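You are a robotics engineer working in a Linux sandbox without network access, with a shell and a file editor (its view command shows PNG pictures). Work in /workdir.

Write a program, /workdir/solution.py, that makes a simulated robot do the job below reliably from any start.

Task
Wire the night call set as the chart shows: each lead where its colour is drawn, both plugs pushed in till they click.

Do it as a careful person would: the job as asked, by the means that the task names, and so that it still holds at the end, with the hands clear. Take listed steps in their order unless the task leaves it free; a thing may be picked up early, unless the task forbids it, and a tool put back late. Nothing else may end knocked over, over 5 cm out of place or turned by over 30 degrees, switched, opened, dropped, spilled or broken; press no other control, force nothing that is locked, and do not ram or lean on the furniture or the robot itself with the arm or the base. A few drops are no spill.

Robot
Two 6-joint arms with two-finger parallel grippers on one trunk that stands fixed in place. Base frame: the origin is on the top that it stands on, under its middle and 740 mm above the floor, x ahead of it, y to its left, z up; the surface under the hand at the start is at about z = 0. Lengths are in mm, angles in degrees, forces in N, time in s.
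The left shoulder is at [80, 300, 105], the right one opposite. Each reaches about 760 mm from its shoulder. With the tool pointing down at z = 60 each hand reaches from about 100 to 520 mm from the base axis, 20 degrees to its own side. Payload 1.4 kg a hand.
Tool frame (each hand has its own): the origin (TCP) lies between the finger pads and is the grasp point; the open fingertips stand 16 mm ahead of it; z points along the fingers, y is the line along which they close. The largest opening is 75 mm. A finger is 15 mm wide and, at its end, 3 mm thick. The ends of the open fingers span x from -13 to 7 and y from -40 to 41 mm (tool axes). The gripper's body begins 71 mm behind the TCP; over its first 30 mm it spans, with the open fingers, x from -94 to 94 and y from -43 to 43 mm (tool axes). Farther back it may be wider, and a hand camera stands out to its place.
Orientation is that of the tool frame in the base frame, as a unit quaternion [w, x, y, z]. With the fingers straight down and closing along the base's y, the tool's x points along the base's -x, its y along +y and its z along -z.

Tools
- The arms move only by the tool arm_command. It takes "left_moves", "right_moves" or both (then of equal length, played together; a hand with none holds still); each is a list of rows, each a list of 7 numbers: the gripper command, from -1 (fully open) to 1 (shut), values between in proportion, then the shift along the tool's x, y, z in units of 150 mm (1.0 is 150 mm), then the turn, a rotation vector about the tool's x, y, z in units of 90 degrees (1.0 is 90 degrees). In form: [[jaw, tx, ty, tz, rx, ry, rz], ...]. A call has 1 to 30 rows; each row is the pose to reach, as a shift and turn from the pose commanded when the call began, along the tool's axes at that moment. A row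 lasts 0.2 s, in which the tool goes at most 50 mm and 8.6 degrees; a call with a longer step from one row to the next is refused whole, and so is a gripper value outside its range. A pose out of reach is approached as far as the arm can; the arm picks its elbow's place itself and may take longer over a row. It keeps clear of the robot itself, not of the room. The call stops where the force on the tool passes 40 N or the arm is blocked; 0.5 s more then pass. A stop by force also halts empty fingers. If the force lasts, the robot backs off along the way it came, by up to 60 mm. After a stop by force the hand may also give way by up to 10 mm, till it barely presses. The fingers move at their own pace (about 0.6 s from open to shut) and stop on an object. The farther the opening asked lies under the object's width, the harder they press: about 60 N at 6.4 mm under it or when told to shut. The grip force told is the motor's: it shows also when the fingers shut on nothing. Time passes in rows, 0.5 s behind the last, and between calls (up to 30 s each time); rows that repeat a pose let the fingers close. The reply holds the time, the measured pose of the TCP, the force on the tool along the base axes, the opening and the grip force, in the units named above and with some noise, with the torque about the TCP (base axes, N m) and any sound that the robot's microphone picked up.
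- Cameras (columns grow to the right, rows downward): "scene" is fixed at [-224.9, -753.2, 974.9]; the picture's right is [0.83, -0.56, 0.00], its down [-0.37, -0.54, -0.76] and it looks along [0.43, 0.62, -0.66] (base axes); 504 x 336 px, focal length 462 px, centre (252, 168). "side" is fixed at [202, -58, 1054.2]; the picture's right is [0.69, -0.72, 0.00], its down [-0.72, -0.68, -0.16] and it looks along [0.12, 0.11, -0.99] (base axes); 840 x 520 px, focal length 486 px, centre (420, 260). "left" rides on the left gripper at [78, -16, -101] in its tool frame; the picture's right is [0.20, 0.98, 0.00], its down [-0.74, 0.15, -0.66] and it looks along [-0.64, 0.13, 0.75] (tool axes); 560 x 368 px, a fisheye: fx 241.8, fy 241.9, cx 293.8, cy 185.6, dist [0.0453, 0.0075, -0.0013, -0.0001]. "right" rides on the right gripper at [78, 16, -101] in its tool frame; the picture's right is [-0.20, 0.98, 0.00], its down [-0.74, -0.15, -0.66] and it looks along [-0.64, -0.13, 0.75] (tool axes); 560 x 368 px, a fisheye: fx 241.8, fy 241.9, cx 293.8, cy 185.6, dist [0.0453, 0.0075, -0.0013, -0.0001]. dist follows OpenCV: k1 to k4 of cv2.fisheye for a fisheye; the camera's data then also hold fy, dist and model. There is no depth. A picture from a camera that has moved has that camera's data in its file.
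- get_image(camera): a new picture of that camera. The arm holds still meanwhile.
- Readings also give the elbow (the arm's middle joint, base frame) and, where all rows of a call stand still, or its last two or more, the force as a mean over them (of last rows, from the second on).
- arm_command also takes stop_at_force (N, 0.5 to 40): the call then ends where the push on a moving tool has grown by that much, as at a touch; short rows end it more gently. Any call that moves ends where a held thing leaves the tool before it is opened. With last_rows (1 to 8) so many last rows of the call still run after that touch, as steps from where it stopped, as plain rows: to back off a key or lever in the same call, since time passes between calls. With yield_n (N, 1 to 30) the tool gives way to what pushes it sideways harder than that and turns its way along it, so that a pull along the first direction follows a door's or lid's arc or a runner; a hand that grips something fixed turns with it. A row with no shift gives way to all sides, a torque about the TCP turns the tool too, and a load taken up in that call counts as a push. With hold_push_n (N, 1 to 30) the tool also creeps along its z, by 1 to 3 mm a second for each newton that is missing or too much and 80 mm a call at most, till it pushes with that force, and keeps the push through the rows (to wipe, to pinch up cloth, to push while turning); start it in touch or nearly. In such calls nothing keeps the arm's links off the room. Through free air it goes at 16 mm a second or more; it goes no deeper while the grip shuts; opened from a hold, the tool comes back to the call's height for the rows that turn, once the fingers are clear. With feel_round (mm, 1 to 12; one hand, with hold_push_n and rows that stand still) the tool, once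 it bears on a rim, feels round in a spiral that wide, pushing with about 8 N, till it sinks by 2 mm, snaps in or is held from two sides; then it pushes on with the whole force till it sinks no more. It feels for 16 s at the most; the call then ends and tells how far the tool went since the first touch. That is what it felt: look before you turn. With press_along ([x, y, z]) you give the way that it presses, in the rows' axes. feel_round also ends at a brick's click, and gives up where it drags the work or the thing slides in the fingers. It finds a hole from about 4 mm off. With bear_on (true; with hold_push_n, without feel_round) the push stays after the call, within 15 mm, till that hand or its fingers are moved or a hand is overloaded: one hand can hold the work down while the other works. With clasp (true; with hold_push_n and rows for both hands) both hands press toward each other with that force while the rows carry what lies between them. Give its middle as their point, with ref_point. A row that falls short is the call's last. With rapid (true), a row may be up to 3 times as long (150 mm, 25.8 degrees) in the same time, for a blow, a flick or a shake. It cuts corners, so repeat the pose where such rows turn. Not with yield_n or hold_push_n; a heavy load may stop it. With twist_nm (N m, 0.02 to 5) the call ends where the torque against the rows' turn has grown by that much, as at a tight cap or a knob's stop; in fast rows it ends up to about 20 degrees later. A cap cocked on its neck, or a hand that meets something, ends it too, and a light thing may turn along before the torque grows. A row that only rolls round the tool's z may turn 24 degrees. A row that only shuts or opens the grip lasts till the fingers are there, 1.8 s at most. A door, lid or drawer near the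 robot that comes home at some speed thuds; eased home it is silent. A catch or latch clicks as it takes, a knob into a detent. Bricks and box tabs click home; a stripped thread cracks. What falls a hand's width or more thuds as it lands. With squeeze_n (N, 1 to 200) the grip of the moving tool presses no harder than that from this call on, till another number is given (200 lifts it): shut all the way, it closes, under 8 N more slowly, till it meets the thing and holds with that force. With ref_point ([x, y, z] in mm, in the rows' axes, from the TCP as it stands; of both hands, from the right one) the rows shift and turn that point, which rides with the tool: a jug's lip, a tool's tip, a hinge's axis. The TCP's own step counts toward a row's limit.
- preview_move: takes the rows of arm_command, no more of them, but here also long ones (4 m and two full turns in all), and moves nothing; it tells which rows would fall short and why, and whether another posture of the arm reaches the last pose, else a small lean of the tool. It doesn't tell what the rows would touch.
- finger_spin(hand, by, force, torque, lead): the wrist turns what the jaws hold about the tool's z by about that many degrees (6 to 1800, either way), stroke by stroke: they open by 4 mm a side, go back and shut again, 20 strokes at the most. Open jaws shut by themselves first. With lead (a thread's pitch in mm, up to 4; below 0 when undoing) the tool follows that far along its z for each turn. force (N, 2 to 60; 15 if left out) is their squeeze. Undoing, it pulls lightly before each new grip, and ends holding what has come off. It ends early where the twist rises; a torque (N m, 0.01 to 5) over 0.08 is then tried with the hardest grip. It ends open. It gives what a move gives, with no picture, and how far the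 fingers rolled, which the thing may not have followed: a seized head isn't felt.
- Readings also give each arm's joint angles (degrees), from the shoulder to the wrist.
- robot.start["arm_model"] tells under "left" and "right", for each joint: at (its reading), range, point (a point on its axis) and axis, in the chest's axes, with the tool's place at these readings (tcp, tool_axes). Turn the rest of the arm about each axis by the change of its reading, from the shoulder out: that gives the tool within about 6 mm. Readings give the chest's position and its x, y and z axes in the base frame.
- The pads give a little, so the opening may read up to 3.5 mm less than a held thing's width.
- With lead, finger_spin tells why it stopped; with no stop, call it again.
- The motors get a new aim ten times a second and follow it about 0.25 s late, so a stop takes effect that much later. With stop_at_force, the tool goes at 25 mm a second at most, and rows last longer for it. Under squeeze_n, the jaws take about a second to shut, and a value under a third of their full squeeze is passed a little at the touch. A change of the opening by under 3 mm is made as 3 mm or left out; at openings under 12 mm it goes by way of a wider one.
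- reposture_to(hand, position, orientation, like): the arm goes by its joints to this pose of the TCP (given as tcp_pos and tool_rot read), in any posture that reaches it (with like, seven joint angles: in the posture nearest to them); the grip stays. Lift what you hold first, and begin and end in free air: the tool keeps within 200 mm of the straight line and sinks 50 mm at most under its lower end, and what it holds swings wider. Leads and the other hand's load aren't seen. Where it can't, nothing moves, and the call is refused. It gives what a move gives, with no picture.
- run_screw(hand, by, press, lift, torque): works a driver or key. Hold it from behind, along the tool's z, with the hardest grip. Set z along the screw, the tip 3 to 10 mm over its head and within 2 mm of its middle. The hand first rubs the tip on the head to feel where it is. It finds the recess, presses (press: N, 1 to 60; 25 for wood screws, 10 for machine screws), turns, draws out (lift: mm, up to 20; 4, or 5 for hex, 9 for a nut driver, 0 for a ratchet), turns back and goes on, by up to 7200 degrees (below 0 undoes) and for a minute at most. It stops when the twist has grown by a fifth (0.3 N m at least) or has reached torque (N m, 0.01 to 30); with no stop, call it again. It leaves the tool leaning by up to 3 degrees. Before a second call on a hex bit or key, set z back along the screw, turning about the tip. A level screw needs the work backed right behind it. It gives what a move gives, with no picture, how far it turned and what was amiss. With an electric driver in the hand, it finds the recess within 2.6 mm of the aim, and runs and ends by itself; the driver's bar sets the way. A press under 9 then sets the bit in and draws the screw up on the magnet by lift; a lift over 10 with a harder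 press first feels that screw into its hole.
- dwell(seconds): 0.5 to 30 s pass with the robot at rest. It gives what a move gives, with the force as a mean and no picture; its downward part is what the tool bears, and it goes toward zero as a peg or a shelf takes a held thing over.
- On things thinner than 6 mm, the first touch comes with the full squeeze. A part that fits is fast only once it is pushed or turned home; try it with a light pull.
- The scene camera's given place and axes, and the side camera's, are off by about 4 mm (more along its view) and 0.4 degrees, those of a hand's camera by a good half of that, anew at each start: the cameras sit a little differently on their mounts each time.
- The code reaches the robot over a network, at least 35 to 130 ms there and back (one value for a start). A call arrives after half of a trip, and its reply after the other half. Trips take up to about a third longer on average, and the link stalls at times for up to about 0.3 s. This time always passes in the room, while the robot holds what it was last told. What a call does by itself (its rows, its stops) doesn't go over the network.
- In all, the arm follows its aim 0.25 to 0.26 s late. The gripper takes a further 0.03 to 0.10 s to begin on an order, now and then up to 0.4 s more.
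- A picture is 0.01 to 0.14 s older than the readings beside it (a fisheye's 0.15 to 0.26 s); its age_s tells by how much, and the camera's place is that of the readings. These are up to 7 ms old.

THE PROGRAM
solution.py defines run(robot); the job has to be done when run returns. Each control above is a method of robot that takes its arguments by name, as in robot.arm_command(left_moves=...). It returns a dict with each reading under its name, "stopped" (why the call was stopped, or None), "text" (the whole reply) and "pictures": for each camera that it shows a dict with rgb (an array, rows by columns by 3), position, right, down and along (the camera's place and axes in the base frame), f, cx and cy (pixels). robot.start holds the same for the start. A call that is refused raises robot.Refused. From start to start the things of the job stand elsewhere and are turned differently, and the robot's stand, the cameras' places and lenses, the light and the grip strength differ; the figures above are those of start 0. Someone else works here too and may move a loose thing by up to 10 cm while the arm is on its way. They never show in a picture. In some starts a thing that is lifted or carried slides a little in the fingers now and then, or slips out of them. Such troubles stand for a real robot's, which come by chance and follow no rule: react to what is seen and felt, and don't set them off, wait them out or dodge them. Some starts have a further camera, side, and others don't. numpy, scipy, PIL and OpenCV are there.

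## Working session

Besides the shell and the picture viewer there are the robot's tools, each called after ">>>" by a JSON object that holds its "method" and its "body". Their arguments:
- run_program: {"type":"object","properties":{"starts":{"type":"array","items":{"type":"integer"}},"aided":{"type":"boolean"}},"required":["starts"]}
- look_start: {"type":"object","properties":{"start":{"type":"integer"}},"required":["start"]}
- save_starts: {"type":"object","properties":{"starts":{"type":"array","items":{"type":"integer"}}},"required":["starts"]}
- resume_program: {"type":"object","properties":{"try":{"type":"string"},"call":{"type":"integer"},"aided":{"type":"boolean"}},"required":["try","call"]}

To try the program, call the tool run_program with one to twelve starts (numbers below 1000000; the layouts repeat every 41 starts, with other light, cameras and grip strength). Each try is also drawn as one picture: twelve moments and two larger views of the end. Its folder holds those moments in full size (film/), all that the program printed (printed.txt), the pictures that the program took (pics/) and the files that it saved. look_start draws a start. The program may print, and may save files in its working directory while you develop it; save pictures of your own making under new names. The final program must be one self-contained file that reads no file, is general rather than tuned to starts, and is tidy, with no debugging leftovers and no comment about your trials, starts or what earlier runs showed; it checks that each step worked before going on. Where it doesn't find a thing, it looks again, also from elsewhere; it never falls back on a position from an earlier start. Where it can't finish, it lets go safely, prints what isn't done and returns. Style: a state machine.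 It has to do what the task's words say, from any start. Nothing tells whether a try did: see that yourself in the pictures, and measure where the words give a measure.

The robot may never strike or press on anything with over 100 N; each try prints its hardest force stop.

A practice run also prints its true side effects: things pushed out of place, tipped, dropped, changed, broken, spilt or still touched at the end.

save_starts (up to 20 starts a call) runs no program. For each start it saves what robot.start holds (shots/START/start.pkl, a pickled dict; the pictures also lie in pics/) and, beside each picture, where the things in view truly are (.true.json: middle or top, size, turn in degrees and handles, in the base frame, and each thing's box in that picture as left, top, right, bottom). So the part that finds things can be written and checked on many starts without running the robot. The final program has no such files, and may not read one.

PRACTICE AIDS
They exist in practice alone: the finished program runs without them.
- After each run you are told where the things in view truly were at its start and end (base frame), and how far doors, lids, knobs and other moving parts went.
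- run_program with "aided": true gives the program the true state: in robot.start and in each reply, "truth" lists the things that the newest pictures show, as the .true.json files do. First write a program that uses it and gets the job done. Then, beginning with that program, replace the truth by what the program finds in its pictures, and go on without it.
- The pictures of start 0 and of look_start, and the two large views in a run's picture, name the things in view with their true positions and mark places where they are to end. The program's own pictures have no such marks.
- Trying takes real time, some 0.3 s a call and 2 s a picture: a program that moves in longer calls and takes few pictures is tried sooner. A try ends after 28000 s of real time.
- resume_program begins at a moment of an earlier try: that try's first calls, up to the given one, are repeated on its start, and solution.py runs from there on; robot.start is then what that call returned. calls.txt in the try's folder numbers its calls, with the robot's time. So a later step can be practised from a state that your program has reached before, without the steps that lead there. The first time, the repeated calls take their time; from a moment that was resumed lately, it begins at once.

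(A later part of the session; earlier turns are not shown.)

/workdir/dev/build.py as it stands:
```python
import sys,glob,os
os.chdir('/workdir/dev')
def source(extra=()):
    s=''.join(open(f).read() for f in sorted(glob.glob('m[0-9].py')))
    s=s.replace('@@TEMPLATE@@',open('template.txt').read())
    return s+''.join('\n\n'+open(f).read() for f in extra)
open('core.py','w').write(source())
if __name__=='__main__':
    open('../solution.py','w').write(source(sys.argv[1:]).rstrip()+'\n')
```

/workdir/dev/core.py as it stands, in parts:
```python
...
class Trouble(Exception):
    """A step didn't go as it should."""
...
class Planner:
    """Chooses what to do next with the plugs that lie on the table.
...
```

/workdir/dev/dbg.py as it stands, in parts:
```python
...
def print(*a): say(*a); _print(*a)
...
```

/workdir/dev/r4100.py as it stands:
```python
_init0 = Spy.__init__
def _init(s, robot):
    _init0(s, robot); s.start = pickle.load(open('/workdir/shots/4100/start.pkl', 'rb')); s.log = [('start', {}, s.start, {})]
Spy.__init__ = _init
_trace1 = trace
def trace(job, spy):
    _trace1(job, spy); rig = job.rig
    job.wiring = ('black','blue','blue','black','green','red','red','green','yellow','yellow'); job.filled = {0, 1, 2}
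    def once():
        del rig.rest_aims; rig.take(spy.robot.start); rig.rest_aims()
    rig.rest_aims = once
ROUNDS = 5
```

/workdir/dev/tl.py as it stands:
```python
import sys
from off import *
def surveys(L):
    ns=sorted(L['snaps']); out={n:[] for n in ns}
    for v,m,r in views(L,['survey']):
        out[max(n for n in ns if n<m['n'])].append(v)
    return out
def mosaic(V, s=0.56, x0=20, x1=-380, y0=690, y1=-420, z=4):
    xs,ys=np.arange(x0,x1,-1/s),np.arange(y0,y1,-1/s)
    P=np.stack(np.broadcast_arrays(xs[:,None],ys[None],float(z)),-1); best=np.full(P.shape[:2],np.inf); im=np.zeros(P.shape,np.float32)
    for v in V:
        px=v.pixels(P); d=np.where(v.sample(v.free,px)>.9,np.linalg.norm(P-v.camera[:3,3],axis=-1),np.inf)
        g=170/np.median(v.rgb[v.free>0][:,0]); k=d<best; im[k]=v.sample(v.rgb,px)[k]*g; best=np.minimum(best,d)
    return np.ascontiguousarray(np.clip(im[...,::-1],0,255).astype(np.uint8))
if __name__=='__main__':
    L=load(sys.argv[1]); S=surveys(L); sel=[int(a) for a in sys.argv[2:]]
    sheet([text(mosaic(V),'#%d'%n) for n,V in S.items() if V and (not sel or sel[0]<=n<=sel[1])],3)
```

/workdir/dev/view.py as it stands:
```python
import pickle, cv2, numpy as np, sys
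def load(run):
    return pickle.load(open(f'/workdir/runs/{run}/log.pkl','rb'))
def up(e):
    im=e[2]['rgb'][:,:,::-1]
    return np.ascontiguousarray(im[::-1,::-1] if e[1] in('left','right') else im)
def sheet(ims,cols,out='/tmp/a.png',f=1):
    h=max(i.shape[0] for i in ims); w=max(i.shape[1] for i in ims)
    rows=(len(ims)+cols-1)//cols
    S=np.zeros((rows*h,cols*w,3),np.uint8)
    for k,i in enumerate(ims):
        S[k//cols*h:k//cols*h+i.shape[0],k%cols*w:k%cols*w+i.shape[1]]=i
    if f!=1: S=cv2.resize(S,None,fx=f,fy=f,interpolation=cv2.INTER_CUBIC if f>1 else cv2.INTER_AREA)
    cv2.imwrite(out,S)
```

>>> {"method": "resume_program", "body": {"try": "034_start4100", "call": 247, "aided": true}}

```text
start 4100: the program ran to its end; ended at 641 s after 210 calls; force stops 0; side effects: none; picture: runs/037_start4100/film.png
truly, at the start (base frame, mm): black lead middle [285.0, -25.0, 2.0]; black plug middle [380.0, 11.0, 6.0], turned -68.0 degrees; black plug middle [406.0, -52.0, 6.0], turned -68.0 degrees; blue lead middle [197.0, -76.0, 3.0]; blue plug middle [325.0, -81.0, 8.0], turned -108.0 degrees; blue plug middle [304.0, -146.0, 8.0], turned -108.0 degrees; red lead middle [243.0, 119.0, 3.0]; red plug middle [348.0, 191.0, 8.0], turned -71.0 degrees; red plug middle [370.0, 126.0, 8.0], turned -71.0 degrees; green lead middle [196.0, 273.0, 2.0]; green plug middle [303.0, 326.0, 6.0], turned -80.0 degrees; green plug middle [315.0, 259.0, 6.0], turned -80.0 degrees; yellow lead middle [287.0, -212.0, 2.0]; yellow plug middle [401.0, -171.0, 6.0], turned -87.0 degrees; yellow plug middle [404.0, -239.0, 6.0], turned -87.0 degrees
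truly, at the end (base frame, mm): black lead middle [368.0, 200.0, 24.0]; black plug middle [460.0, 315.0, 42.0], turned -89.0 degrees; black plug middle [460.0, 74.0, 42.0], turned -90.0 degrees; blue lead middle [350.0, 158.0, 22.0]; blue plug middle [470.0, 210.0, 42.0], turned -90.0 degrees; blue plug middle [469.0, 118.0, 42.0], turned -90.0 degrees; red lead middle [350.0, -50.0, 25.0]; red plug middle [470.0, -14.0, 42.0], turned -90.0 degrees; red plug middle [470.0, -105.0, 42.0], turned -91.0 degrees; green lead middle [231.0, 398.0, 2.0]; green plug middle [300.0, 476.0, 6.0], turned -68.0 degrees; green plug middle [363.0, 427.0, 6.0], turned -70.0 degrees; yellow lead middle [250.0, -285.0, 2.0]; yellow plug middle [385.0, -282.0, 6.0], turned -98.0 degrees; yellow plug middle [335.0, -345.0, 6.0], turned -96.0 degrees
Not wired: green, yellow
FILLED [0, 1, 2, 3, 5, 6] troubles 0 rounds 6
```

```bash
cd /workdir/dev; grep -E "choose|survey|trouble" /workdir/runs/037_start4100/trace.txt | cut -c1-190; python3 tl.py 037_start4100
```

```text
#2 t388 cpu6.8 survey: bla(-169,120,-52 f0.91) gre(-114,425,19 f0.98) gre(-176,475,22 f0.99) red(-122,-319,-2 f0.99) red(-93,-378,4 f0.99) yel(-77,-171,2 f0.98) yel(-73,-239,3 f0.97) marks [
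#17 t388 cpu1.9 choose: left black(-169,120,-53) behind 82 turned 0 skew 0 way 0 -> (-110,239,0) other 
#19 t397 cpu1.7 choose: left black(-163,113,-48) behind 0 turned 0 skew 0 way 40 -> SOCKET 3 other 
#53 t453 cpu3.9 survey: gre(-114,425,19 f0.98) gre(-177,475,22 f0.99) red(-123,-319,-2 f0.99) red(-94,-378,4 f0.99) yel(-73,-239,3 f0.97) yel(-77,-171,2 f0.97) marks [18, 8, 16, 15, 8, 20, 1
#68 t453 cpu1.3 choose: right red(-123,-319,-3) behind 0 turned 0 skew 0 way 0 -> SOCKET 5 other (-110,-105,0)
#107 t526 cpu4.0 survey: gre(-114,425,19 f0.98) gre(-176,476,22 f0.99) red(-105,-115,-26 f0.99) yel(-73,-239,3 f0.97) yel(-77,-171,3 f0.97) marks [8, 20, 17, 13, 20, 8, 10, 10, 12, 11]
#122 t526 cpu1.1 choose: right red(-105,-115,-26) behind 0 turned 0 skew 0 way 0 -> SOCKET 6 other 
#152 t580 cpu3.4 survey: gre(-114,425,19 f0.98) gre(-176,474,21 f0.99) yel(-73,-239,3 f0.97) yel(-77,-171,2 f0.97) marks [8, 20, 16, 14, 18, 9, 10, 8, 12, 10]
#167 t580 cpu1.3 choose: right yellow(-77,-171,2) behind 0 turned 0 skew 0 way 0 -> (-90,-281,0) other (-90,-349,0)
#191 t632 cpu3.5 survey: gre(-113,425,20 f0.98) gre(-176,476,22 f0.99) yel(-142,-344,-5 f0.97) yel(-92,-281,-7 f0.98) marks [8, 19, 17, 15, 18, 8, 10, 9, 12, 11]
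#206 t632 cpu0.0 choose: 
FILLED [0, 1, 2, 3, 5, 6] troubles 0 rounds 6
```

View /tmp/a.png

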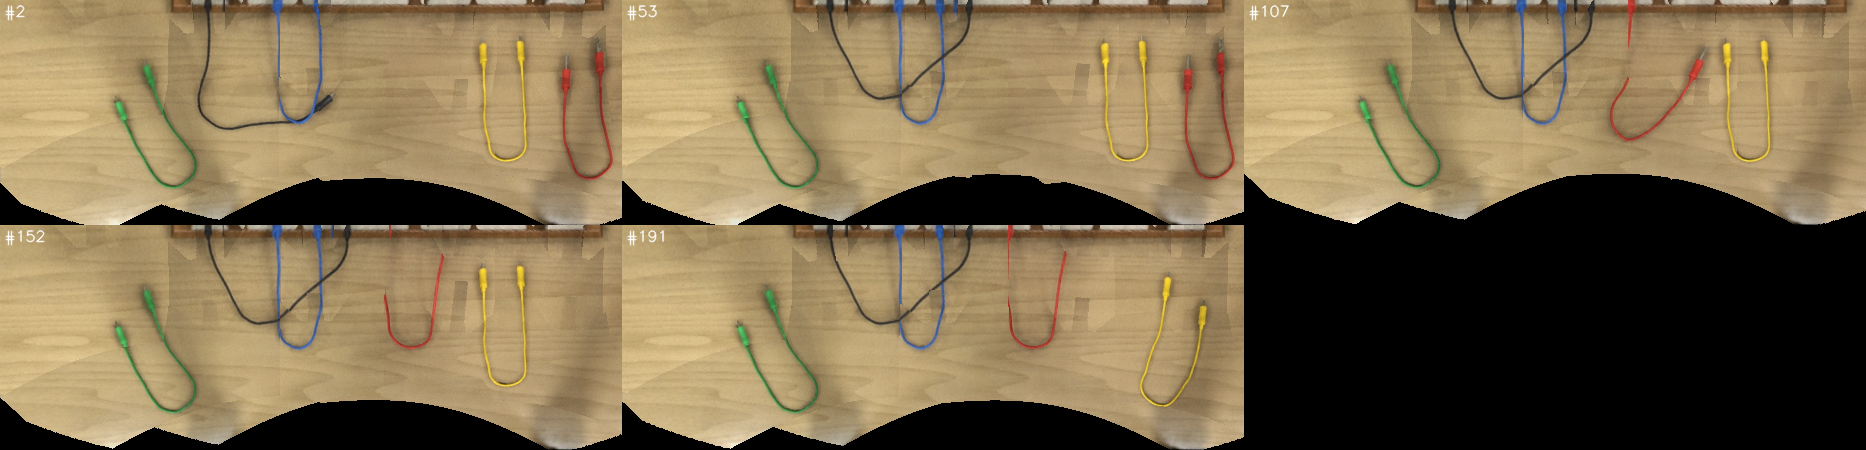

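```bash
cd /workdir/dev; cat > inj4.py <<'E'
_trace2 = trace
def trace(job, spy):
    _trace2(job, spy); rig = job.rig; lays = [0]; cost0, haul0 = Planner.grip_cost, rig.haul
    def grip_cost(self, errand):
        return cost0(self, errand) + 500 * (errand.colour == 'black' and errand.behind < 70 and lays[0] < 7) + 1000 * (errand.colour != 'black' and lays[0] < 7)
    Planner.grip_cost = grip_cost
    def haul(hand, goals, pace=30):
        if spy.state == 'lay_down':
            lays[0] += 1
            if lays[0] in (1, 3, 4, 5):
                haul0(hand, goals[:1], pace); raise Trouble('INJECTED setback')
        return haul0(hand, goals, pace)
    rig.haul = haul
ROUNDS = 7
E
python3 build.py dbg.py r4100.py inj4.py
```

```text
(no output)
```

>>> {"method": "resume_program", "body": {"try": "034_start4100", "call": 247, "aided": true}}

```text
start 4100: the program crashed; ended at 718 s after 271 calls; force stops 0; side effects: none; picture: runs/038_start4100/film.png
truly, at the start (base frame, mm): black lead middle [285.0, -25.0, 2.0]; black plug middle [380.0, 11.0, 6.0], turned -68.0 degrees; black plug middle [406.0, -52.0, 6.0], turned -68.0 degrees; blue lead middle [197.0, -76.0, 3.0]; blue plug middle [325.0, -81.0, 8.0], turned -108.0 degrees; blue plug middle [304.0, -146.0, 8.0], turned -108.0 degrees; red lead middle [243.0, 119.0, 3.0]; red plug middle [348.0, 191.0, 8.0], turned -71.0 degrees; red plug middle [370.0, 126.0, 8.0], turned -71.0 degrees; green lead middle [196.0, 273.0, 2.0]; green plug middle [303.0, 326.0, 6.0], turned -80.0 degrees; green plug middle [315.0, 259.0, 6.0], turned -80.0 degrees; yellow lead middle [287.0, -212.0, 2.0]; yellow plug middle [401.0, -171.0, 6.0], turned -87.0 degrees; yellow plug middle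 [404.0, -239.0, 6.0], turned -87.0 degrees
truly, at the end (base frame, mm): black lead middle [367.0, 194.0, 24.0]; black plug middle [460.0, 315.0, 42.0], turned -89.0 degrees; black plug middle [460.0, 74.0, 42.0], turned -90.0 degrees; blue lead middle [350.0, 154.0, 23.0]; blue plug middle [470.0, 210.0, 42.0], turned -90.0 degrees; blue plug middle [469.0, 118.0, 42.0], turned -90.0 degrees; red lead middle [350.0, -50.0, 25.0]; red plug middle [470.0, -14.0, 42.0], turned -90.0 degrees; red plug middle [470.0, -105.0, 42.0], turned -90.0 degrees; green lead middle [231.0, 398.0, 2.0]; green plug middle [300.0, 476.0, 6.0], turned -68.0 degrees; green plug middle [363.0, 427.0, 6.0], turned -70.0 degrees; yellow lead middle [287.0, -212.0, 2.0]; yellow plug middle [401.0, -171.0, 6.0], turned -87.0 degrees; yellow plug middle [404.0, -239.0, 6.0], turned -87.0 degrees
trouble in lay_down: INJECTED setback
trouble in lay_down: INJECTED setback
trouble in lay_down: INJECTED setback
trouble in lay_down: INJECTED setback
Not wired: green, yellow
FILLED [0, 1, 2, 3, 5, 6] troubles 4 rounds 8
Traceback (most recent call last):
  File "solution.py", line 2016, in run
    pickle.dump(dict(log=spy.log, snaps=spy.snaps), open('log.pkl', 'wb'))
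    ~~~~~~~~~~~^^^^^^^^^^^^^^^^^^^^^^^^^^^^^^^^^^^^^^^^^^^^^^^^^^^^^^^^^^^
AttributeError: Can't get local object 'trace.<locals>.haul'
```

```bash
cd /workdir/dev; grep -E "choose|survey|trouble|lay_down|recover" /workdir/runs/038_start4100/trace.txt | cut -c1-130; grep -c reposture /workdir/runs/038_start4100/calls.txt; grep reposture /workdir/runs/038_start4100/calls.txt | tr '\n' ';'
cd /workdir/runs/034_start40982; python3 - <<'E'
import sys,glob,cv2,numpy as np,json
sys.path.insert(0,'/workdir/dev')
from view import sheet
calls=[l.split() for l in open('calls.txt')]
print(' '.join('%s:%s:%s'%(c[0],c[1],c[3][:3]) for c in calls[170:205]))
gi=[int(c[0]) for c in calls if c[3]=='get_image']
fs=[f for f in sorted(glob.glob('pics/*.png'),key=lambda f:int(f[5:].split('_')[0])) if not f.startswith('pics/000')]
ims=[]
for n,f in zip(gi,fs):
    if 172<=n<=198:
        im=np.ascontiguousarray(cv2.imread(f)[::-1,::-1]); cv2.putText(im,'#%d %s'%(n,f[5:]),(4,16),0,.5,(255,255,255),1); ims.append(im)
sheet(ims,4,f=0.8)
E
```

```text
#2 t388 cpu6.4 survey: bla(-168,120,-51 f0.93) gre(-114,425,19 f0.98) gre(-176,475,22 f0.99) red(-122,-319,-2 f0.99) red(-93,-378,
#17 t388 cpu1.8 choose: left black(-168,120,-52) behind 82 turned 0 skew 0 way 0 -> (-110,239,0) other 
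#19 t396 cpu1.6 choose: left black(-163,112,-49) behind 106 turned 0 skew 0 way 0 -> (-85,239,0) other 
#29 t411 cpu0.0 lay_down: 
trouble in lay_down: INJECTED setback
#30 t412 cpu0.0 recover: 
#31 t419 cpu0.0 lay_down: 
#37 t438 cpu4.6 survey: bla(-113,172,-16 f0.96) gre(-113,425,19 f0.98) gre(-177,475,22 f0.99) red(-123,-319,-2 f0.99) red(-93,-377
#52 t438 cpu2.0 choose: left black(-113,172,-16) behind 122 turned 0 skew 0 way 0 -> (-85,224,0) other 
#62 t457 cpu0.0 lay_down: 
trouble in lay_down: INJECTED setback
#63 t458 cpu0.0 recover: 
#64 t460 cpu0.0 lay_down: 
trouble in lay_down: INJECTED setback
#65 t462 cpu0.0 recover: 
#66 t463 cpu0.0 lay_down: 
trouble in lay_down: INJECTED setback
#67 t464 cpu0.0 recover: 
#68 t469 cpu0.0 lay_down: 
#74 t486 cpu3.8 survey: bla(-103,236,1 f0.99) gre(-114,425,20 f0.98) gre(-176,475,22 f0.99) red(-123,-319,-2 f0.99) red(-93,-377,4
#89 t486 cpu1.6 choose: left black(-103,236,2) behind 130 turned 0 skew 0 way 0 -> (-85,164,0) other 
#99 t511 cpu0.0 lay_down: 
#106 t528 cpu4.1 survey: bla(-94,241,23 f0.98) gre(-114,425,19 f0.98) gre(-176,475,21 f0.99) red(-123,-319,-2 f0.99) red(-94,-378,
#121 t528 cpu1.4 choose: left black(-94,241,24) behind 0 turned 0 skew 0 way 0 -> SOCKET 3 other 
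#153 t583 cpu3.7 survey: gre(-114,425,19 f0.98) gre(-176,475,22 f0.99) red(-123,-319,-2 f0.99) red(-94,-378,3 f0.99) yel(-73,-239,
#168 t583 cpu1.3 choose: right red(-123,-319,-3) behind 0 turned 0 skew 0 way 0 -> SOCKET 5 other (-110,-105,0)
#207 t656 cpu3.5 survey: gre(-114,425,20 f0.98) gre(-175,475,22 f0.99) red(-109,-117,-28 f0.99) yel(-73,-239,3 f0.98) yel(-77,-171
#222 t656 cpu1.0 choose: right red(-109,-117,-28) behind 0 turned 0 skew 0 way 0 -> SOCKET 6 other 
#252 t709 cpu3.2 survey: gre(-113,425,19 f0.98) gre(-176,475,22 f0.99) yel(-77,-171,2 f0.98) yel(-73,-239,2 f0.97) marks [9, 20, 1
#267 t709 cpu0.0 choose: 
FILLED [0, 1, 2, 3, 5, 6] troubles 4 rounds 8
4
1 2.6 s reposture_to;2 3.3 s reposture_to;248 371.7 s reposture_to;249 372.5 s reposture_to;171:257.4:arm 172:259.6:arm 173:259.8:get 174:261.7:arm 175:264.1:arm 176:264.3:get 177:265.8:arm 178:267.6:arm 179:268.7:arm 180:269.9:arm 181:271.1:arm 182:273.2:arm 183:274.4:arm 184:275.6:arm 185:277.8:arm 186:279.0:arm 187:280.2:arm 188:282.4:arm 189:283.4:rep 190:284.5:rep 191:285.9:arm 192:287.5:arm 193:290.7:arm 194:291.0:get 195:291.4:get 196:294.5:arm 197:294.7:get 198:295.2:get 199:297.9:arm 200:298.2:get 201:299.1:get 202:305.6:arm 203:305.9:get 204:306.3:get 205:309.1:arm
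```

View /tmp/a.png

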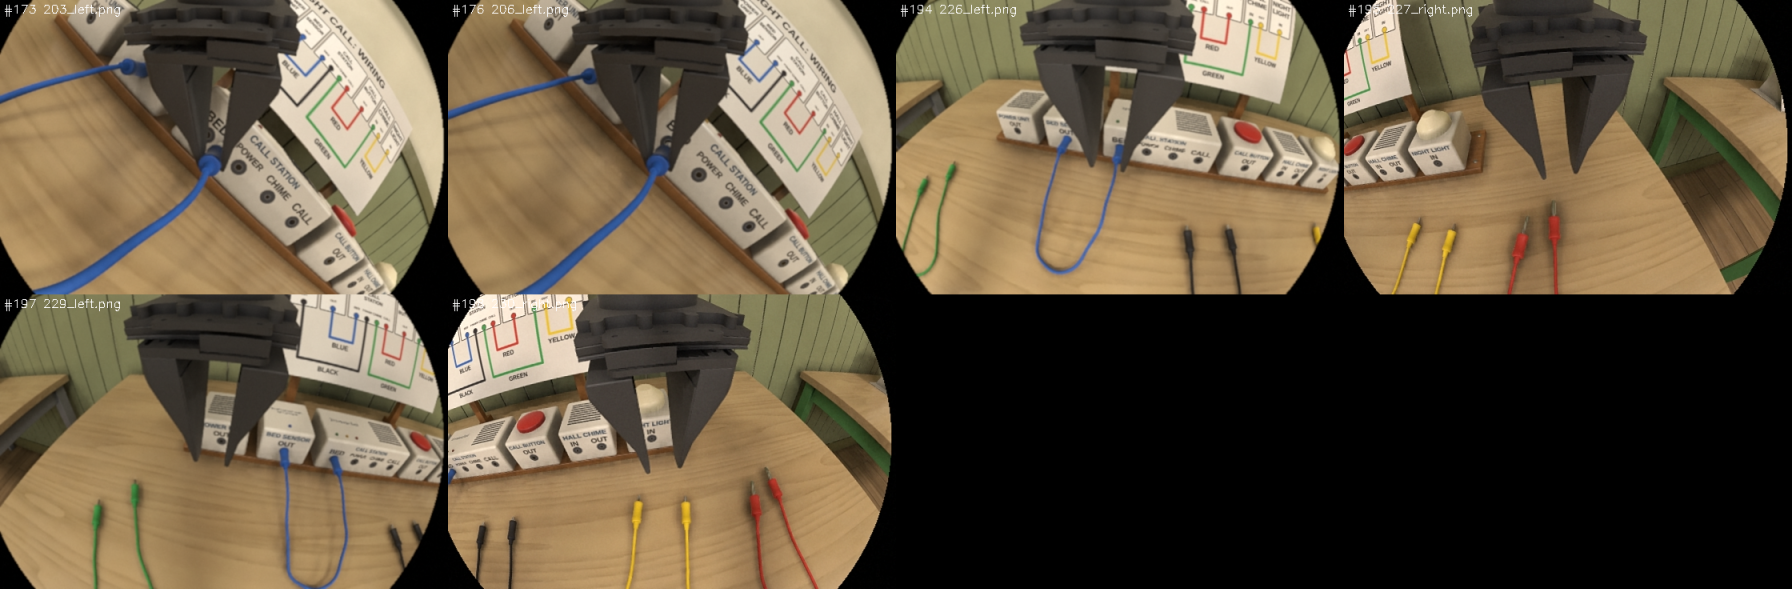

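```bash
cd /workdir/dev; python3 build.py; md5sum ../solution.py; mkdir -p old/v37; cp m?.py ../solution.py old/v37/; tail -3 ../solution.py; rm -f /workdir/runs/03[278]_*/log.pkl; python3 -c "
for s in (13221,2323,4141,61503,300125,77777,123456,654312,999990,50028,8211,700013): print(s, s%41, end='; ')"; nohup setsid bash -c 'for i in $(seq 200); do free -m | awk "/Mem/{print \$3}"; sleep 20; done' > /tmp/mem.log 2>&1 &
```

```text
62d087e9c720aa7caad3a6834123a387  ../solution.py

def run(robot):
    Job(robot).run()
13221 19; 2323 27; 4141 0; 61503 3; 300125 5; 77777 0; 123456 5; 654312 34; 999990 0; 50028 8; 8211 11; 700013 20; 
```

>>> {"method": "run_program", "body": {"starts": [13221,2323,4141,61503,300125,77783,123464,654296,999973,50028,8211,700013]}}

```text
start 13221: the program ran to its end; ended at 985 s after 729 calls; force stops 0; side effects: none; picture: runs/039_start13221/film.png
truly, at the start (base frame, mm): black lead middle [319.0, 92.0, 2.0]; black plug middle [434.0, 120.0, 6.0], turned -93.0 degrees; black plug middle [430.0, 52.0, 6.0], turned -93.0 degrees; blue lead middle [166.0, -13.0, 3.0]; blue plug middle [281.0, 42.0, 8.0], turned -80.0 degrees; blue plug middle [293.0, -25.0, 8.0], turned -80.0 degrees; red lead middle [223.0, 178.0, 3.0]; red plug middle [342.0, 226.0, 8.0], turned -83.0 degrees; red plug middle [349.0, 158.0, 8.0], turned -83.0 degrees; green lead middle [304.0, 417.0, 2.0]; green plug middle [424.0, 416.0, 6.0], turned -107.0 degrees; green plug middle [405.0, 351.0, 6.0], turned -107.0 degrees; yellow lead middle [300.0, -141.0, 2.0]; yellow plug middle [411.0, -96.0, 6.0], turned -84.0 degrees; yellow plug middle [418.0, -164.0, 6.0], turned -85.0 degrees
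truly, at the end (base frame, mm): black lead middle [366.0, 242.0, 27.0]; black plug middle [460.0, 365.0, 43.0], turned -87.0 degrees; black plug middle [460.0, 124.0, 42.0], turned -91.0 degrees; blue lead middle [350.0, 206.0, 22.0]; blue plug middle [470.0, 260.0, 42.0], turned -90.0 degrees; blue plug middle [470.0, 168.0, 42.0], turned -90.0 degrees; red lead middle [350.0, -15.0, 21.0]; red plug middle [470.0, 36.0, 42.0], turned -90.0 degrees; red plug middle [470.0, -55.0, 42.0], turned -90.0 degrees; green lead middle [361.0, -31.0, 27.0]; green plug middle [462.0, 80.0, 42.0], turned -90.0 degrees; green plug middle [462.0, -139.0, 42.0], turned -90.0 degrees; yellow lead middle [350.0, -221.0, 23.0]; yellow plug middle [462.0, -181.0, 42.0], turned -91.0 degrees; yellow plug middle [462.0, -265.0, 42.0], turned -90.0 degrees
All five leads are wired as the chart shows.

start 2323: the program ran to its end; ended at 944 s after 669 calls; force stops 0; side effects: none; picture: runs/039_start2323/film.png
truly, at the start (base frame, mm): black lead middle [262.0, 73.0, 2.0]; black plug middle [377.0, 98.0, 6.0], turned -95.0 degrees; black plug middle [372.0, 30.0, 6.0], turned -95.0 degrees; blue lead middle [238.0, -75.0, 3.0]; blue plug middle [354.0, -22.0, 8.0], turned -81.0 degrees; blue plug middle [365.0, -90.0, 8.0], turned -81.0 degrees; red lead middle [236.0, 225.0, 3.0]; red plug middle [337.0, 304.0, 8.0], turned -68.0 degrees; red plug middle [363.0, 241.0, 8.0], turned -68.0 degrees; green lead middle [239.0, 372.0, 2.0]; green plug middle [340.0, 437.0, 6.0], turned -74.0 degrees; green plug middle [359.0, 372.0, 6.0], turned -74.0 degrees; yellow lead middle [201.0, -216.0, 2.0]; yellow plug middle [282.0, -128.0, 6.0], turned -59.0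 degrees; yellow plug middle [317.0, -186.0, 6.0], turned -59.0 degrees
truly, at the end (base frame, mm): black lead middle [315.0, 291.0, 27.0]; black plug middle [410.0, 415.0, 42.0], turned -90.0 degrees; black plug middle [410.0, 175.0, 42.0], turned -91.0 degrees; blue lead middle [300.0, 260.0, 22.0]; blue plug middle [420.0, 310.0, 42.0], turned -90.0 degrees; blue plug middle [420.0, 218.0, 42.0], turned -90.0 degrees; red lead middle [300.0, 33.0, 20.0]; red plug middle [420.0, 86.0, 42.0], turned -90.0 degrees; red plug middle [420.0, -5.0, 42.0], turned -90.0 degrees; green lead middle [311.0, 23.0, 26.0]; green plug middle [412.0, 130.0, 42.0], turned -90.0 degrees; green plug middle [412.0, -89.0, 42.0], turned -90.0 degrees; yellow lead middle [299.0, -170.0, 24.0]; yellow plug middle [412.0, -131.0, 42.0], turned -91.0 degrees; yellow plug middle [412.0, -215.0, 42.0], turned -90.0 degrees
All five leads are wired as the chart shows.

start 4141: the program ran to its end; ended at 901 s after 655 calls; force stops 0; side effects: none; picture: runs/039_start4141/film.png
truly, at the start (base frame, mm): black lead middle [285.0, -25.0, 2.0]; black plug middle [380.0, 11.0, 6.0], turned -68.0 degrees; black plug middle [406.0, -52.0, 6.0], turned -68.0 degrees; blue lead middle [197.0, -76.0, 3.0]; blue plug middle [325.0, -81.0, 8.0], turned -108.0 degrees; blue plug middle [304.0, -146.0, 8.0], turned -108.0 degrees; red lead middle [243.0, 119.0, 3.0]; red plug middle [348.0, 191.0, 8.0], turned -71.0 degrees; red plug middle [370.0, 126.0, 8.0], turned -71.0 degrees; green lead middle [196.0, 273.0, 2.0]; green plug middle [303.0, 326.0, 6.0], turned -80.0 degrees; green plug middle [315.0, 259.0, 6.0], turned -80.0 degrees; yellow lead middle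 [287.0, -212.0, 2.0]; yellow plug middle [401.0, -171.0, 6.0], turned -87.0 degrees; yellow plug middle [404.0, -239.0, 6.0], turned -87.0 degrees
truly, at the end (base frame, mm): black lead middle [368.0, 200.0, 24.0]; black plug middle [460.0, 315.0, 42.0], turned -89.0 degrees; black plug middle [460.0, 74.0, 43.0], turned -90.0 degrees; blue lead middle [350.0, 159.0, 21.0]; blue plug middle [470.0, 210.0, 42.0], turned -90.0 degrees; blue plug middle [470.0, 118.0, 42.0], turned -90.0 degrees; red lead middle [357.0, -68.0, 34.0]; red plug middle [470.0, -14.0, 42.0], turned -90.0 degrees; red plug middle [470.0, -105.0, 42.0], turned -90.0 degrees; green lead middle [360.0, -83.0, 43.0]; green plug middle [462.0, 30.0, 42.0], turned -89.0 degrees; green plug middle [462.0, -189.0, 42.0], turned -90.0 degrees; yellow lead middle [349.0, -271.0, 24.0]; yellow plug middle [462.0, -231.0, 42.0], turned -90.0 degrees; yellow plug middle [462.0, -315.0, 42.0], turned -90.0 degrees
All five leads are wired as the chart shows.

start 61503: the program ran to its end; ended at 869 s after 650 calls; force stops 0; side effects: none; picture: runs/039_start61503/film.png
truly, at the start (base frame, mm): black lead middle [298.0, -19.0, 2.0]; black plug middle [414.0, 1.0, 6.0], turned -97.0 degrees; black plug middle [406.0, -66.0, 6.0], turned -97.0 degrees; blue lead middle [274.0, -130.0, 3.0]; blue plug middle [401.0, -122.0, 8.0], turned -101.0 degrees; blue plug middle [388.0, -188.0, 8.0], turned -101.0 degrees; red lead middle [259.0, 163.0, 3.0]; red plug middle [381.0, 126.0, 8.0], turned -122.0 degrees; red plug middle [345.0, 68.0, 8.0], turned -122.0 degrees; green lead middle [312.0, 312.0, 2.0]; green plug middle [428.0, 280.0, 6.0], turned -122.0 degrees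; green plug middle [392.0, 223.0, 6.0], turned -122.0 degrees; yellow lead middle [307.0, -289.0, 2.0]; yellow plug middle [420.0, -246.0, 6.0], turned -85.0 degrees; yellow plug middle [425.0, -314.0, 6.0], turned -85.0 degrees
truly, at the end (base frame, mm): black lead middle [366.0, 142.0, 26.0]; black plug middle [460.0, 265.0, 42.0], turned -90.0 degrees; black plug middle [460.0, 24.0, 42.0], turned -90.0 degrees; blue lead middle [350.0, 109.0, 21.0]; blue plug middle [470.0, 160.0, 42.0], turned -90.0 degrees; blue plug middle [470.0, 68.0, 42.0], turned -90.0 degrees; red lead middle [350.0, -114.0, 20.0]; red plug middle [470.0, -64.0, 42.0], turned -90.0 degrees; red plug middle [470.0, -155.0, 42.0], turned -90.0 degrees; green lead middle [362.0, -130.0, 24.0]; green plug middle [462.0, -20.0, 42.0], turned -90.0 degrees; green plug middle [462.0, -239.0, 42.0], turned -91.0 degrees; yellow lead middle [350.0, -316.0, 26.0]; yellow plug middle [462.0, -281.0, 42.0], turned -90.0 degrees; yellow plug middle [462.0, -365.0, 42.0], turned -91.0 degrees
All five leads are wired as the chart shows.

start 300125: the program ran to its end; ended at 838 s after 606 calls; force stops 0; side effects: none; picture: runs/039_start300125/film.png
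truly, at the start (base frame, mm): black lead middle [314.0, 21.0, 2.0]; black plug middle [417.0, 77.0, 6.0], turned -78.0 degrees; black plug middle [431.0, 11.0, 6.0], turned -78.0 degrees; blue lead middle [282.0, -112.0, 3.0]; blue plug middle [397.0, -57.0, 8.0], turned -80.0 degrees; blue plug middle [409.0, -124.0, 8.0], turned -80.0 degrees; red lead middle [260.0, 269.0, 3.0]; red plug middle [382.0, 231.0, 8.0], turned -123.0 degrees; red plug middle [345.0, 173.0, 8.0], turned -123.0 degrees; green lead middle [185.0, 321.0, 4.0]; green plug middle [305.0, 331.0, 6.0], turned -102.0 degrees; green plug middle [291.0, 264.0, 6.0], turned -102.0 degrees; yellow lead middle [302.0, -308.0, 2.0]; yellow plug middle [383.0, -219.0, 6.0], turned -59.0 degrees; yellow plug middle [418.0, -277.0, 6.0], turned -59.0 degrees
truly, at the end (base frame, mm): black lead middle [367.0, 243.0, 23.0]; black plug middle [460.0, 365.0, 42.0], turned -89.0 degrees; black plug middle [460.0, 125.0, 43.0], turned -90.0 degrees; blue lead middle [350.0, 209.0, 23.0]; blue plug middle [470.0, 260.0, 42.0], turned -90.0 degrees; blue plug middle [470.0, 168.0, 42.0], turned -90.0 degrees; red lead middle [350.0, -8.0, 19.0]; red plug middle [469.0, 36.0, 42.0], turned -90.0 degrees; red plug middle [470.0, -55.0, 42.0], turned -90.0 degrees; green lead middle [361.0, -31.0, 25.0]; green plug middle [462.0, 80.0, 42.0], turned -90.0 degrees; green plug middle [462.0, -139.0, 42.0], turned -91.0 degrees; yellow lead middle [350.0, -215.0, 26.0]; yellow plug middle [462.0, -181.0, 42.0], turned -90.0 degrees; yellow plug middle [462.0, -265.0, 42.0], turned -91.0 degrees
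All five leads are wired as the chart shows.

start 77783: the program ran to its end; ended at 980 s after 697 calls; force stops 0; side effects: none; picture: runs/039_start77783/film.png
truly, at the start (base frame, mm): black lead middle [299.0, 202.0, 2.0]; black plug middle [417.0, 199.0, 6.0], turned -109.0 degrees; black plug middle [395.0, 135.0, 6.0], turned -109.0 degrees; blue lead middle [281.0, 66.0, 3.0]; blue plug middle [408.0, 80.0, 8.0], turned -99.0 degrees; blue plug middle [397.0, 13.0, 8.0], turned -99.0 degrees; red lead middle [235.0, 288.0, 3.0]; red plug middle [359.0, 316.0, 8.0], turned -93.0 degrees; red plug middle [356.0, 248.0, 8.0], turned -95.0 degrees; green lead middle [170.0, 444.0, 2.0]; green plug middle [286.0, 416.0, 6.0], turned -120.0 degrees; green plug middle [252.0, 357.0, 6.0], turned -120.0 degrees; yellow lead middle [187.0, -116.0, 2.0]; yellow plug middle [299.0, -75.0, 6.0], turned -86.0 degrees; yellow plug middle [304.0, -143.0, 6.0], turned -86.0 degrees
truly, at the end (base frame, mm): black lead middle [365.0, 341.0, 26.0]; black plug middle [460.0, 465.0, 42.0], turned -89.0 degrees; black plug middle [460.0, 225.0, 43.0], turned -91.0 degrees; blue lead middle [350.0, 306.0, 22.0]; blue plug middle [470.0, 360.0, 42.0], turned -90.0 degrees; blue plug middle [470.0, 268.0, 42.0], turned -90.0 degrees; red lead middle [350.0, 87.0, 21.0]; red plug middle [470.0, 136.0, 42.0], turned -90.0 degrees; red plug middle [470.0, 45.0, 42.0], turned -90.0 degrees; green lead middle [360.0, 70.0, 27.0]; green plug middle [462.0, 180.0, 42.0], turned -89.0 degrees; green plug middle [461.0, -39.0, 42.0], turned -91.0 degrees; yellow lead middle [350.0, -116.0, 25.0]; yellow plug middle [462.0, -81.0, 42.0], turned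 -90.0 degrees; yellow plug middle [462.0, -165.0, 42.0], turned -91.0 degrees
All five leads are wired as the chart shows.

start 123464: the program ran to its end; ended at 876 s after 660 calls; force stops 0; side effects: none; picture: runs/039_start123464/film.png
truly, at the start (base frame, mm): black lead middle [312.0, 80.0, 2.0]; black plug middle [387.0, 170.0, 6.0], turned -57.0 degrees; black plug middle [425.0, 113.0, 6.0], turned -57.0 degrees; blue lead middle [225.0, -120.0, 3.0]; blue plug middle [317.0, -32.0, 8.0], turned -62.0 degrees; blue plug middle [349.0, -92.0, 8.0], turned -61.0 degrees; red lead middle [241.0, 306.0, 4.0]; red plug middle [366.0, 311.0, 7.0], turned -103.0 degrees; red plug middle [355.0, 240.0, 7.0], turned -105.0 degrees; green lead middle [259.0, 376.0, 2.0]; green plug middle [351.0, 452.0, 6.0], turned -67.0 degrees; green plug middle [378.0, 389.0, 6.0], turned -68.0 degrees; yellow lead middle [185.0, -232.0, 3.0]; yellow plug middle [242.0, -122.0, 7.0], turned -41.0 degrees; yellow plug middle [300.0, -189.0, 6.0], turned -52.0 degrees
truly, at the end (base frame, mm): black lead middle [365.0, 291.0, 27.0]; black plug middle [460.0, 415.0, 42.0], turned -89.0 degrees; black plug middle [460.0, 175.0, 42.0], turned -91.0 degrees; blue lead middle [350.0, 261.0, 22.0]; blue plug middle [470.0, 310.0, 42.0], turned -90.0 degrees; blue plug middle [470.0, 218.0, 42.0], turned -90.0 degrees; red lead middle [350.0, 37.0, 20.0]; red plug middle [470.0, 86.0, 42.0], turned -90.0 degrees; red plug middle [470.0, -5.0, 42.0], turned -90.0 degrees; green lead middle [361.0, 22.0, 26.0]; green plug middle [462.0, 130.0, 42.0], turned -89.0 degrees; green plug middle [462.0, -89.0, 42.0], turned -90.0 degrees; yellow lead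 middle [349.0, -172.0, 25.0]; yellow plug middle [462.0, -131.0, 42.0], turned -90.0 degrees; yellow plug middle [462.0, -215.0, 42.0], turned -90.0 degrees
All five leads are wired as the chart shows.

start 654296: the program ran to its end; ended at 910 s after 656 calls; force stops 0; side effects: none; picture: runs/039_start654296/film.png
truly, at the start (base frame, mm): black lead middle [260.0, 29.0, 2.0]; black plug middle [364.0, 84.0, 6.0], turned -79.0 degrees; black plug middle [377.0, 17.0, 6.0], turned -79.0 degrees; blue lead middle [277.0, -89.0, 3.0]; blue plug middle [398.0, -49.0, 8.0], turned -87.0 degrees; blue plug middle [401.0, -117.0, 8.0], turned -88.0 degrees; red lead middle [287.0, 143.0, 3.0]; red plug middle [400.0, 203.0, 8.0], turned -78.0 degrees; red plug middle [415.0, 137.0, 8.0], turned -78.0 degrees; green lead middle [302.0, 351.0, 2.0]; green plug middle [418.0, 320.0, 6.0], turned -122.0 degrees; green plug middle [382.0, 262.0, 6.0], turned -122.0 degrees; yellow lead middle [314.0, -275.0, 2.0]; yellow plug middle [432.0, -249.0, 6.0], turned -94.0 degrees; yellow plug middle [427.0, -317.0, 6.0], turned -94.0 degrees
truly, at the end (base frame, mm): black lead middle [365.0, 243.0, 27.0]; black plug middle [460.0, 365.0, 43.0], turned -88.0 degrees; black plug middle [460.0, 125.0, 42.0], turned -91.0 degrees; blue lead middle [350.0, 210.0, 22.0]; blue plug middle [470.0, 260.0, 42.0], turned -90.0 degrees; blue plug middle [470.0, 168.0, 42.0], turned -90.0 degrees; red lead middle [350.0, -8.0, 19.0]; red plug middle [470.0, 36.0, 42.0], turned -90.0 degrees; red plug middle [470.0, -55.0, 42.0], turned -90.0 degrees; green lead middle [361.0, -32.0, 24.0]; green plug middle [462.0, 80.0, 42.0], turned -90.0 degrees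; green plug middle [462.0, -139.0, 42.0], turned -90.0 degrees; yellow lead middle [349.0, -221.0, 24.0]; yellow plug middle [462.0, -181.0, 42.0], turned -90.0 degrees; yellow plug middle [462.0, -265.0, 42.0], turned -90.0 degrees
All five leads are wired as the chart shows.

start 999973: the program ran to its end; ended at 1060 s after 779 calls; force stops 0; side effects: none; picture: runs/039_start999973/film.png
truly, at the start (base frame, mm): black lead middle [305.0, -14.0, 3.0]; black plug middle [424.0, 8.0, 6.0], turned -91.0 degrees; black plug middle [409.0, -54.0, 6.0], turned -96.0 degrees; blue lead middle [300.0, -88.0, 4.0]; blue plug middle [412.0, -145.0, 7.0], turned -128.0 degrees; blue plug middle [377.0, -190.0, 8.0], turned -133.0 degrees; red lead middle [262.0, 154.0, 3.0]; red plug middle [389.0, 171.0, 8.0], turned -98.0 degrees; red plug middle [380.0, 103.0, 8.0], turned -98.0 degrees; green lead middle [184.0, 260.0, 2.0]; green plug middle [302.0, 283.0, 6.0], turned -96.0 degrees; green plug middle [295.0, 215.0, 6.0], turned -96.0 degrees; yellow lead middle [221.0, -319.0, 2.0]; yellow plug middle [329.0, -267.0, 6.0], turned -81.0 degrees; yellow plug middle [340.0, -335.0, 6.0], turned -81.0 degrees
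truly, at the end (base frame, mm): black lead middle [366.0, 196.0, 25.0]; black plug middle [460.0, 315.0, 42.0], turned -90.0 degrees; black plug middle [460.0, 74.0, 42.0], turned -90.0 degrees; blue lead middle [350.0, 160.0, 21.0]; blue plug middle [470.0, 210.0, 42.0], turned -90.0 degrees; blue plug middle [470.0, 118.0, 42.0], turned -90.0 degrees; red lead middle [350.0, -60.0, 20.0]; red plug middle [470.0, -14.0, 42.0], turned -90.0 degrees; red plug middle [470.0, -105.0, 42.0], turned -90.0 degrees; green lead middle [361.0, -78.0, 26.0]; green plug middle [462.0, 30.0, 42.0], turned -90.0 degrees; green plug middle [462.0, -189.0, 42.0], turned -90.0 degrees; yellow lead middle [349.0, -265.0, 26.0]; yellow plug middle [462.0, -231.0, 42.0], turned -90.0 degrees; yellow plug middle [462.0, -315.0, 42.0], turned -91.0 degrees
trouble in approach: the black lead isn't where it was
trouble in approach: the black lead isn't where it was
trouble in lift: the fingers are shut on 0.0 mm
All five leads are wired as the chart shows.

start 50028: the program ran to its end; ended at 1004 s after 755 calls; force stops 0; side effects: none; picture: runs/039_start50028/film.png
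truly, at the start (base frame, mm): black lead middle [245.0, 74.0, 2.0]; black plug middle [358.0, 100.0, 6.0], turned -91.0 degrees; black plug middle [357.0, 32.0, 6.0], turned -91.0 degrees; blue lead middle [140.0, 8.0, 3.0]; blue plug middle [265.0, 30.0, 8.0], turned -96.0 degrees; blue plug middle [259.0, -38.0, 8.0], turned -96.0 degrees; red lead middle [217.0, 224.0, 3.0]; red plug middle [334.0, 276.0, 8.0], turned -81.0 degrees; red plug middle [344.0, 209.0, 8.0], turned -81.0 degrees; green lead middle [263.0, 484.0, 2.0]; green plug middle [383.0, 485.0, 6.0], turned -106.0 degrees; green plug middle [364.0, 419.0, 6.0], turned -106.0 degrees; yellow lead middle [249.0, -89.0, 2.0]; yellow plug middle [351.0, -25.0, 6.0], turned -74.0 degrees; yellow plug middle [369.0, -91.0, 6.0], turned -74.0 degrees
truly, at the end (base frame, mm): black lead middle [319.0, 291.0, 30.0]; black plug middle [410.0, 174.0, 42.0], turned 90.0 degrees; black plug middle [410.0, 415.0, 42.0], turned 91.0 degrees; blue lead middle [300.0, 262.0, 22.0]; blue plug middle [420.0, 310.0, 42.0], turned -90.0 degrees; blue plug middle [420.0, 218.0, 42.0], turned -90.0 degrees; red lead middle [299.0, 37.0, 23.0]; red plug middle [419.0, 86.0, 42.0], turned -90.0 degrees; red plug middle [420.0, -5.0, 42.0], turned -90.0 degrees; green lead middle [313.0, 22.0, 20.0]; green plug middle [412.0, 130.0, 42.0], turned -89.0 degrees; green plug middle [412.0, -89.0, 42.0], turned -90.0 degrees; yellow lead middle [300.0, -171.0, 23.0]; yellow plug middle [412.0, -131.0, 42.0], turned -91.0 degrees; yellow plug middle [412.0, -215.0, 42.0], turned -90.0 degrees
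trouble in reach_down: the fingers are held off the blue lead
trouble in reach_down: the fingers are held off the blue lead
trouble in reach_down: the fingers are held off the black lead
All five leads are wired as the chart shows.

start 8211: the program ran to its end; ended at 1020 s after 728 calls; force stops 1, the hardest at 40 N; side effects: none; picture: runs/039_start8211/film.png
truly, at the start (base frame, mm): black lead middle [257.0, 80.0, 3.0]; black plug middle [369.0, 88.0, 6.0], turned -107.0 degrees; black plug middle [363.0, 18.0, 6.0], turned -104.0 degrees; blue lead middle [279.0, -143.0, 6.0]; blue plug middle [366.0, -58.0, 8.0], turned -53.0 degrees; blue plug middle [407.0, -113.0, 8.0], turned -53.0 degrees; red lead middle [238.0, 154.0, 3.0]; red plug middle [364.0, 196.0, 8.0], turned -85.0 degrees; red plug middle [357.0, 132.0, 8.0], turned -84.0 degrees; green lead middle [229.0, 345.0, 2.0]; green plug middle [348.0, 344.0, 6.0], turned -107.0 degrees; green plug middle [328.0, 279.0, 6.0], turned -107.0 degrees; yellow lead middle [216.0, -143.0, 2.0]; yellow plug middle [331.0, -179.0, 6.0], turned -124.0 degrees; yellow plug middle [294.0, -236.0, 6.0], turned -124.0 degrees
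truly, at the end (base frame, mm): black lead middle [365.0, 243.0, 27.0]; black plug middle [460.0, 365.0, 42.0], turned -89.0 degrees; black plug middle [460.0, 125.0, 43.0], turned -91.0 degrees; blue lead middle [352.0, 226.0, 22.0]; blue plug middle [470.0, 260.0, 42.0], turned -90.0 degrees; blue plug middle [470.0, 168.0, 42.0], turned -90.0 degrees; red lead middle [357.0, -22.0, 32.0]; red plug middle [470.0, 36.0, 42.0], turned -90.0 degrees; red plug middle [470.0, -55.0, 42.0], turned -90.0 degrees; green lead middle [360.0, -33.0, 44.0]; green plug middle [462.0, 80.0, 42.0], turned -90.0 degrees; green plug middle [462.0, -139.0, 42.0], turned -89.0 degrees; yellow lead middle [349.0, -222.0, 24.0]; yellow plug middle [462.0, -181.0, 42.0], turned -90.0 degrees; yellow plug middle [462.0, -265.0, 42.0], turned -90.0 degrees
All five leads are wired as the chart shows.

start 700013: the program ran to its end; ended at 945 s after 686 calls; force stops 0; side effects: none; picture: runs/039_start700013/film.png
truly, at the start (base frame, mm): black lead middle [304.0, -53.0, 3.0]; black plug middle [413.0, -8.0, 6.0], turned -82.0 degrees; black plug middle [419.0, -75.0, 6.0], turned -84.0 degrees; blue lead middle [199.0, -57.0, 3.0]; blue plug middle [326.0, -52.0, 8.0], turned -103.0 degrees; blue plug middle [313.0, -117.0, 8.0], turned -101.0 degrees; red lead middle [239.0, 133.0, 3.0]; red plug middle [348.0, 201.0, 8.0], turned -73.0 degrees; red plug middle [367.0, 136.0, 8.0], turned -74.0 degrees; green lead middle [261.0, 270.0, 2.0]; green plug middle [335.0, 364.0, 6.0], turned -55.0 degrees; green plug middle [374.0, 308.0, 6.0], turned -55.0 degrees; yellow lead middle [300.0, -324.0, 2.0]; yellow plug middle [385.0, -239.0, 6.0],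 turned -61.0 degrees; yellow plug middle [418.0, -299.0, 6.0], turned -61.0 degrees
truly, at the end (base frame, mm): black lead middle [365.0, 240.0, 26.0]; black plug middle [460.0, 365.0, 42.0], turned -89.0 degrees; black plug middle [460.0, 124.0, 42.0], turned -91.0 degrees; blue lead middle [350.0, 210.0, 21.0]; blue plug middle [470.0, 260.0, 42.0], turned -90.0 degrees; blue plug middle [470.0, 168.0, 42.0], turned -90.0 degrees; red lead middle [357.0, -19.0, 34.0]; red plug middle [470.0, 36.0, 42.0], turned -90.0 degrees; red plug middle [470.0, -55.0, 42.0], turned -90.0 degrees; green lead middle [360.0, -34.0, 42.0]; green plug middle [462.0, 80.0, 42.0], turned -89.0 degrees; green plug middle [462.0, -139.0, 42.0], turned -90.0 degrees; yellow lead middle [349.0, -216.0, 25.0]; yellow plug middle [462.0, -181.0, 42.0], turned -90.0 degrees; yellow plug middle [462.0, -265.0, 42.0], turned -91.0 degrees
All five leads are wired as the chart shows.
```

```bash
cd /workdir; md5sum solution.py dev/old/v37/solution.py; wc -l solution.py; ls runs | tail -15; free -m; nproc
```

```text
62d087e9c720aa7caad3a6834123a387  solution.py
62d087e9c720aa7caad3a6834123a387  dev/old/v37/solution.py
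1936 solution.py
035_start4100
037_start4100
038_start4100
039_start123464
039_start13221
039_start2323
039_start300125
039_start4141
039_start50028
039_start61503
039_start654296
039_start700013
039_start77783
039_start8211
039_start999973
               total        used        free      shared  buff/cache   available
Mem:            3984         369        3421          13         443        3615
Swap:              0           0           0
2
```

```bash
cd /workdir; for s in 999973 50028 8211; do echo == $s; cat runs/039_start$s/printed.txt; wc -l runs/039_start$s/calls.txt; done
```

```text
== 999973
trouble in approach: the black lead isn't where it was
trouble in approach: the black lead isn't where it was
trouble in lift: the fingers are shut on 0.0 mm
All five leads are wired as the chart shows.
779 runs/039_start999973/calls.txt
== 50028
trouble in reach_down: the fingers are held off the blue lead
trouble in reach_down: the fingers are held off the blue lead
trouble in reach_down: the fingers are held off the black lead
All five leads are wired as the chart shows.
755 runs/039_start50028/calls.txt
== 8211
All five leads are wired as the chart shows.
728 runs/039_start8211/calls.txt
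```

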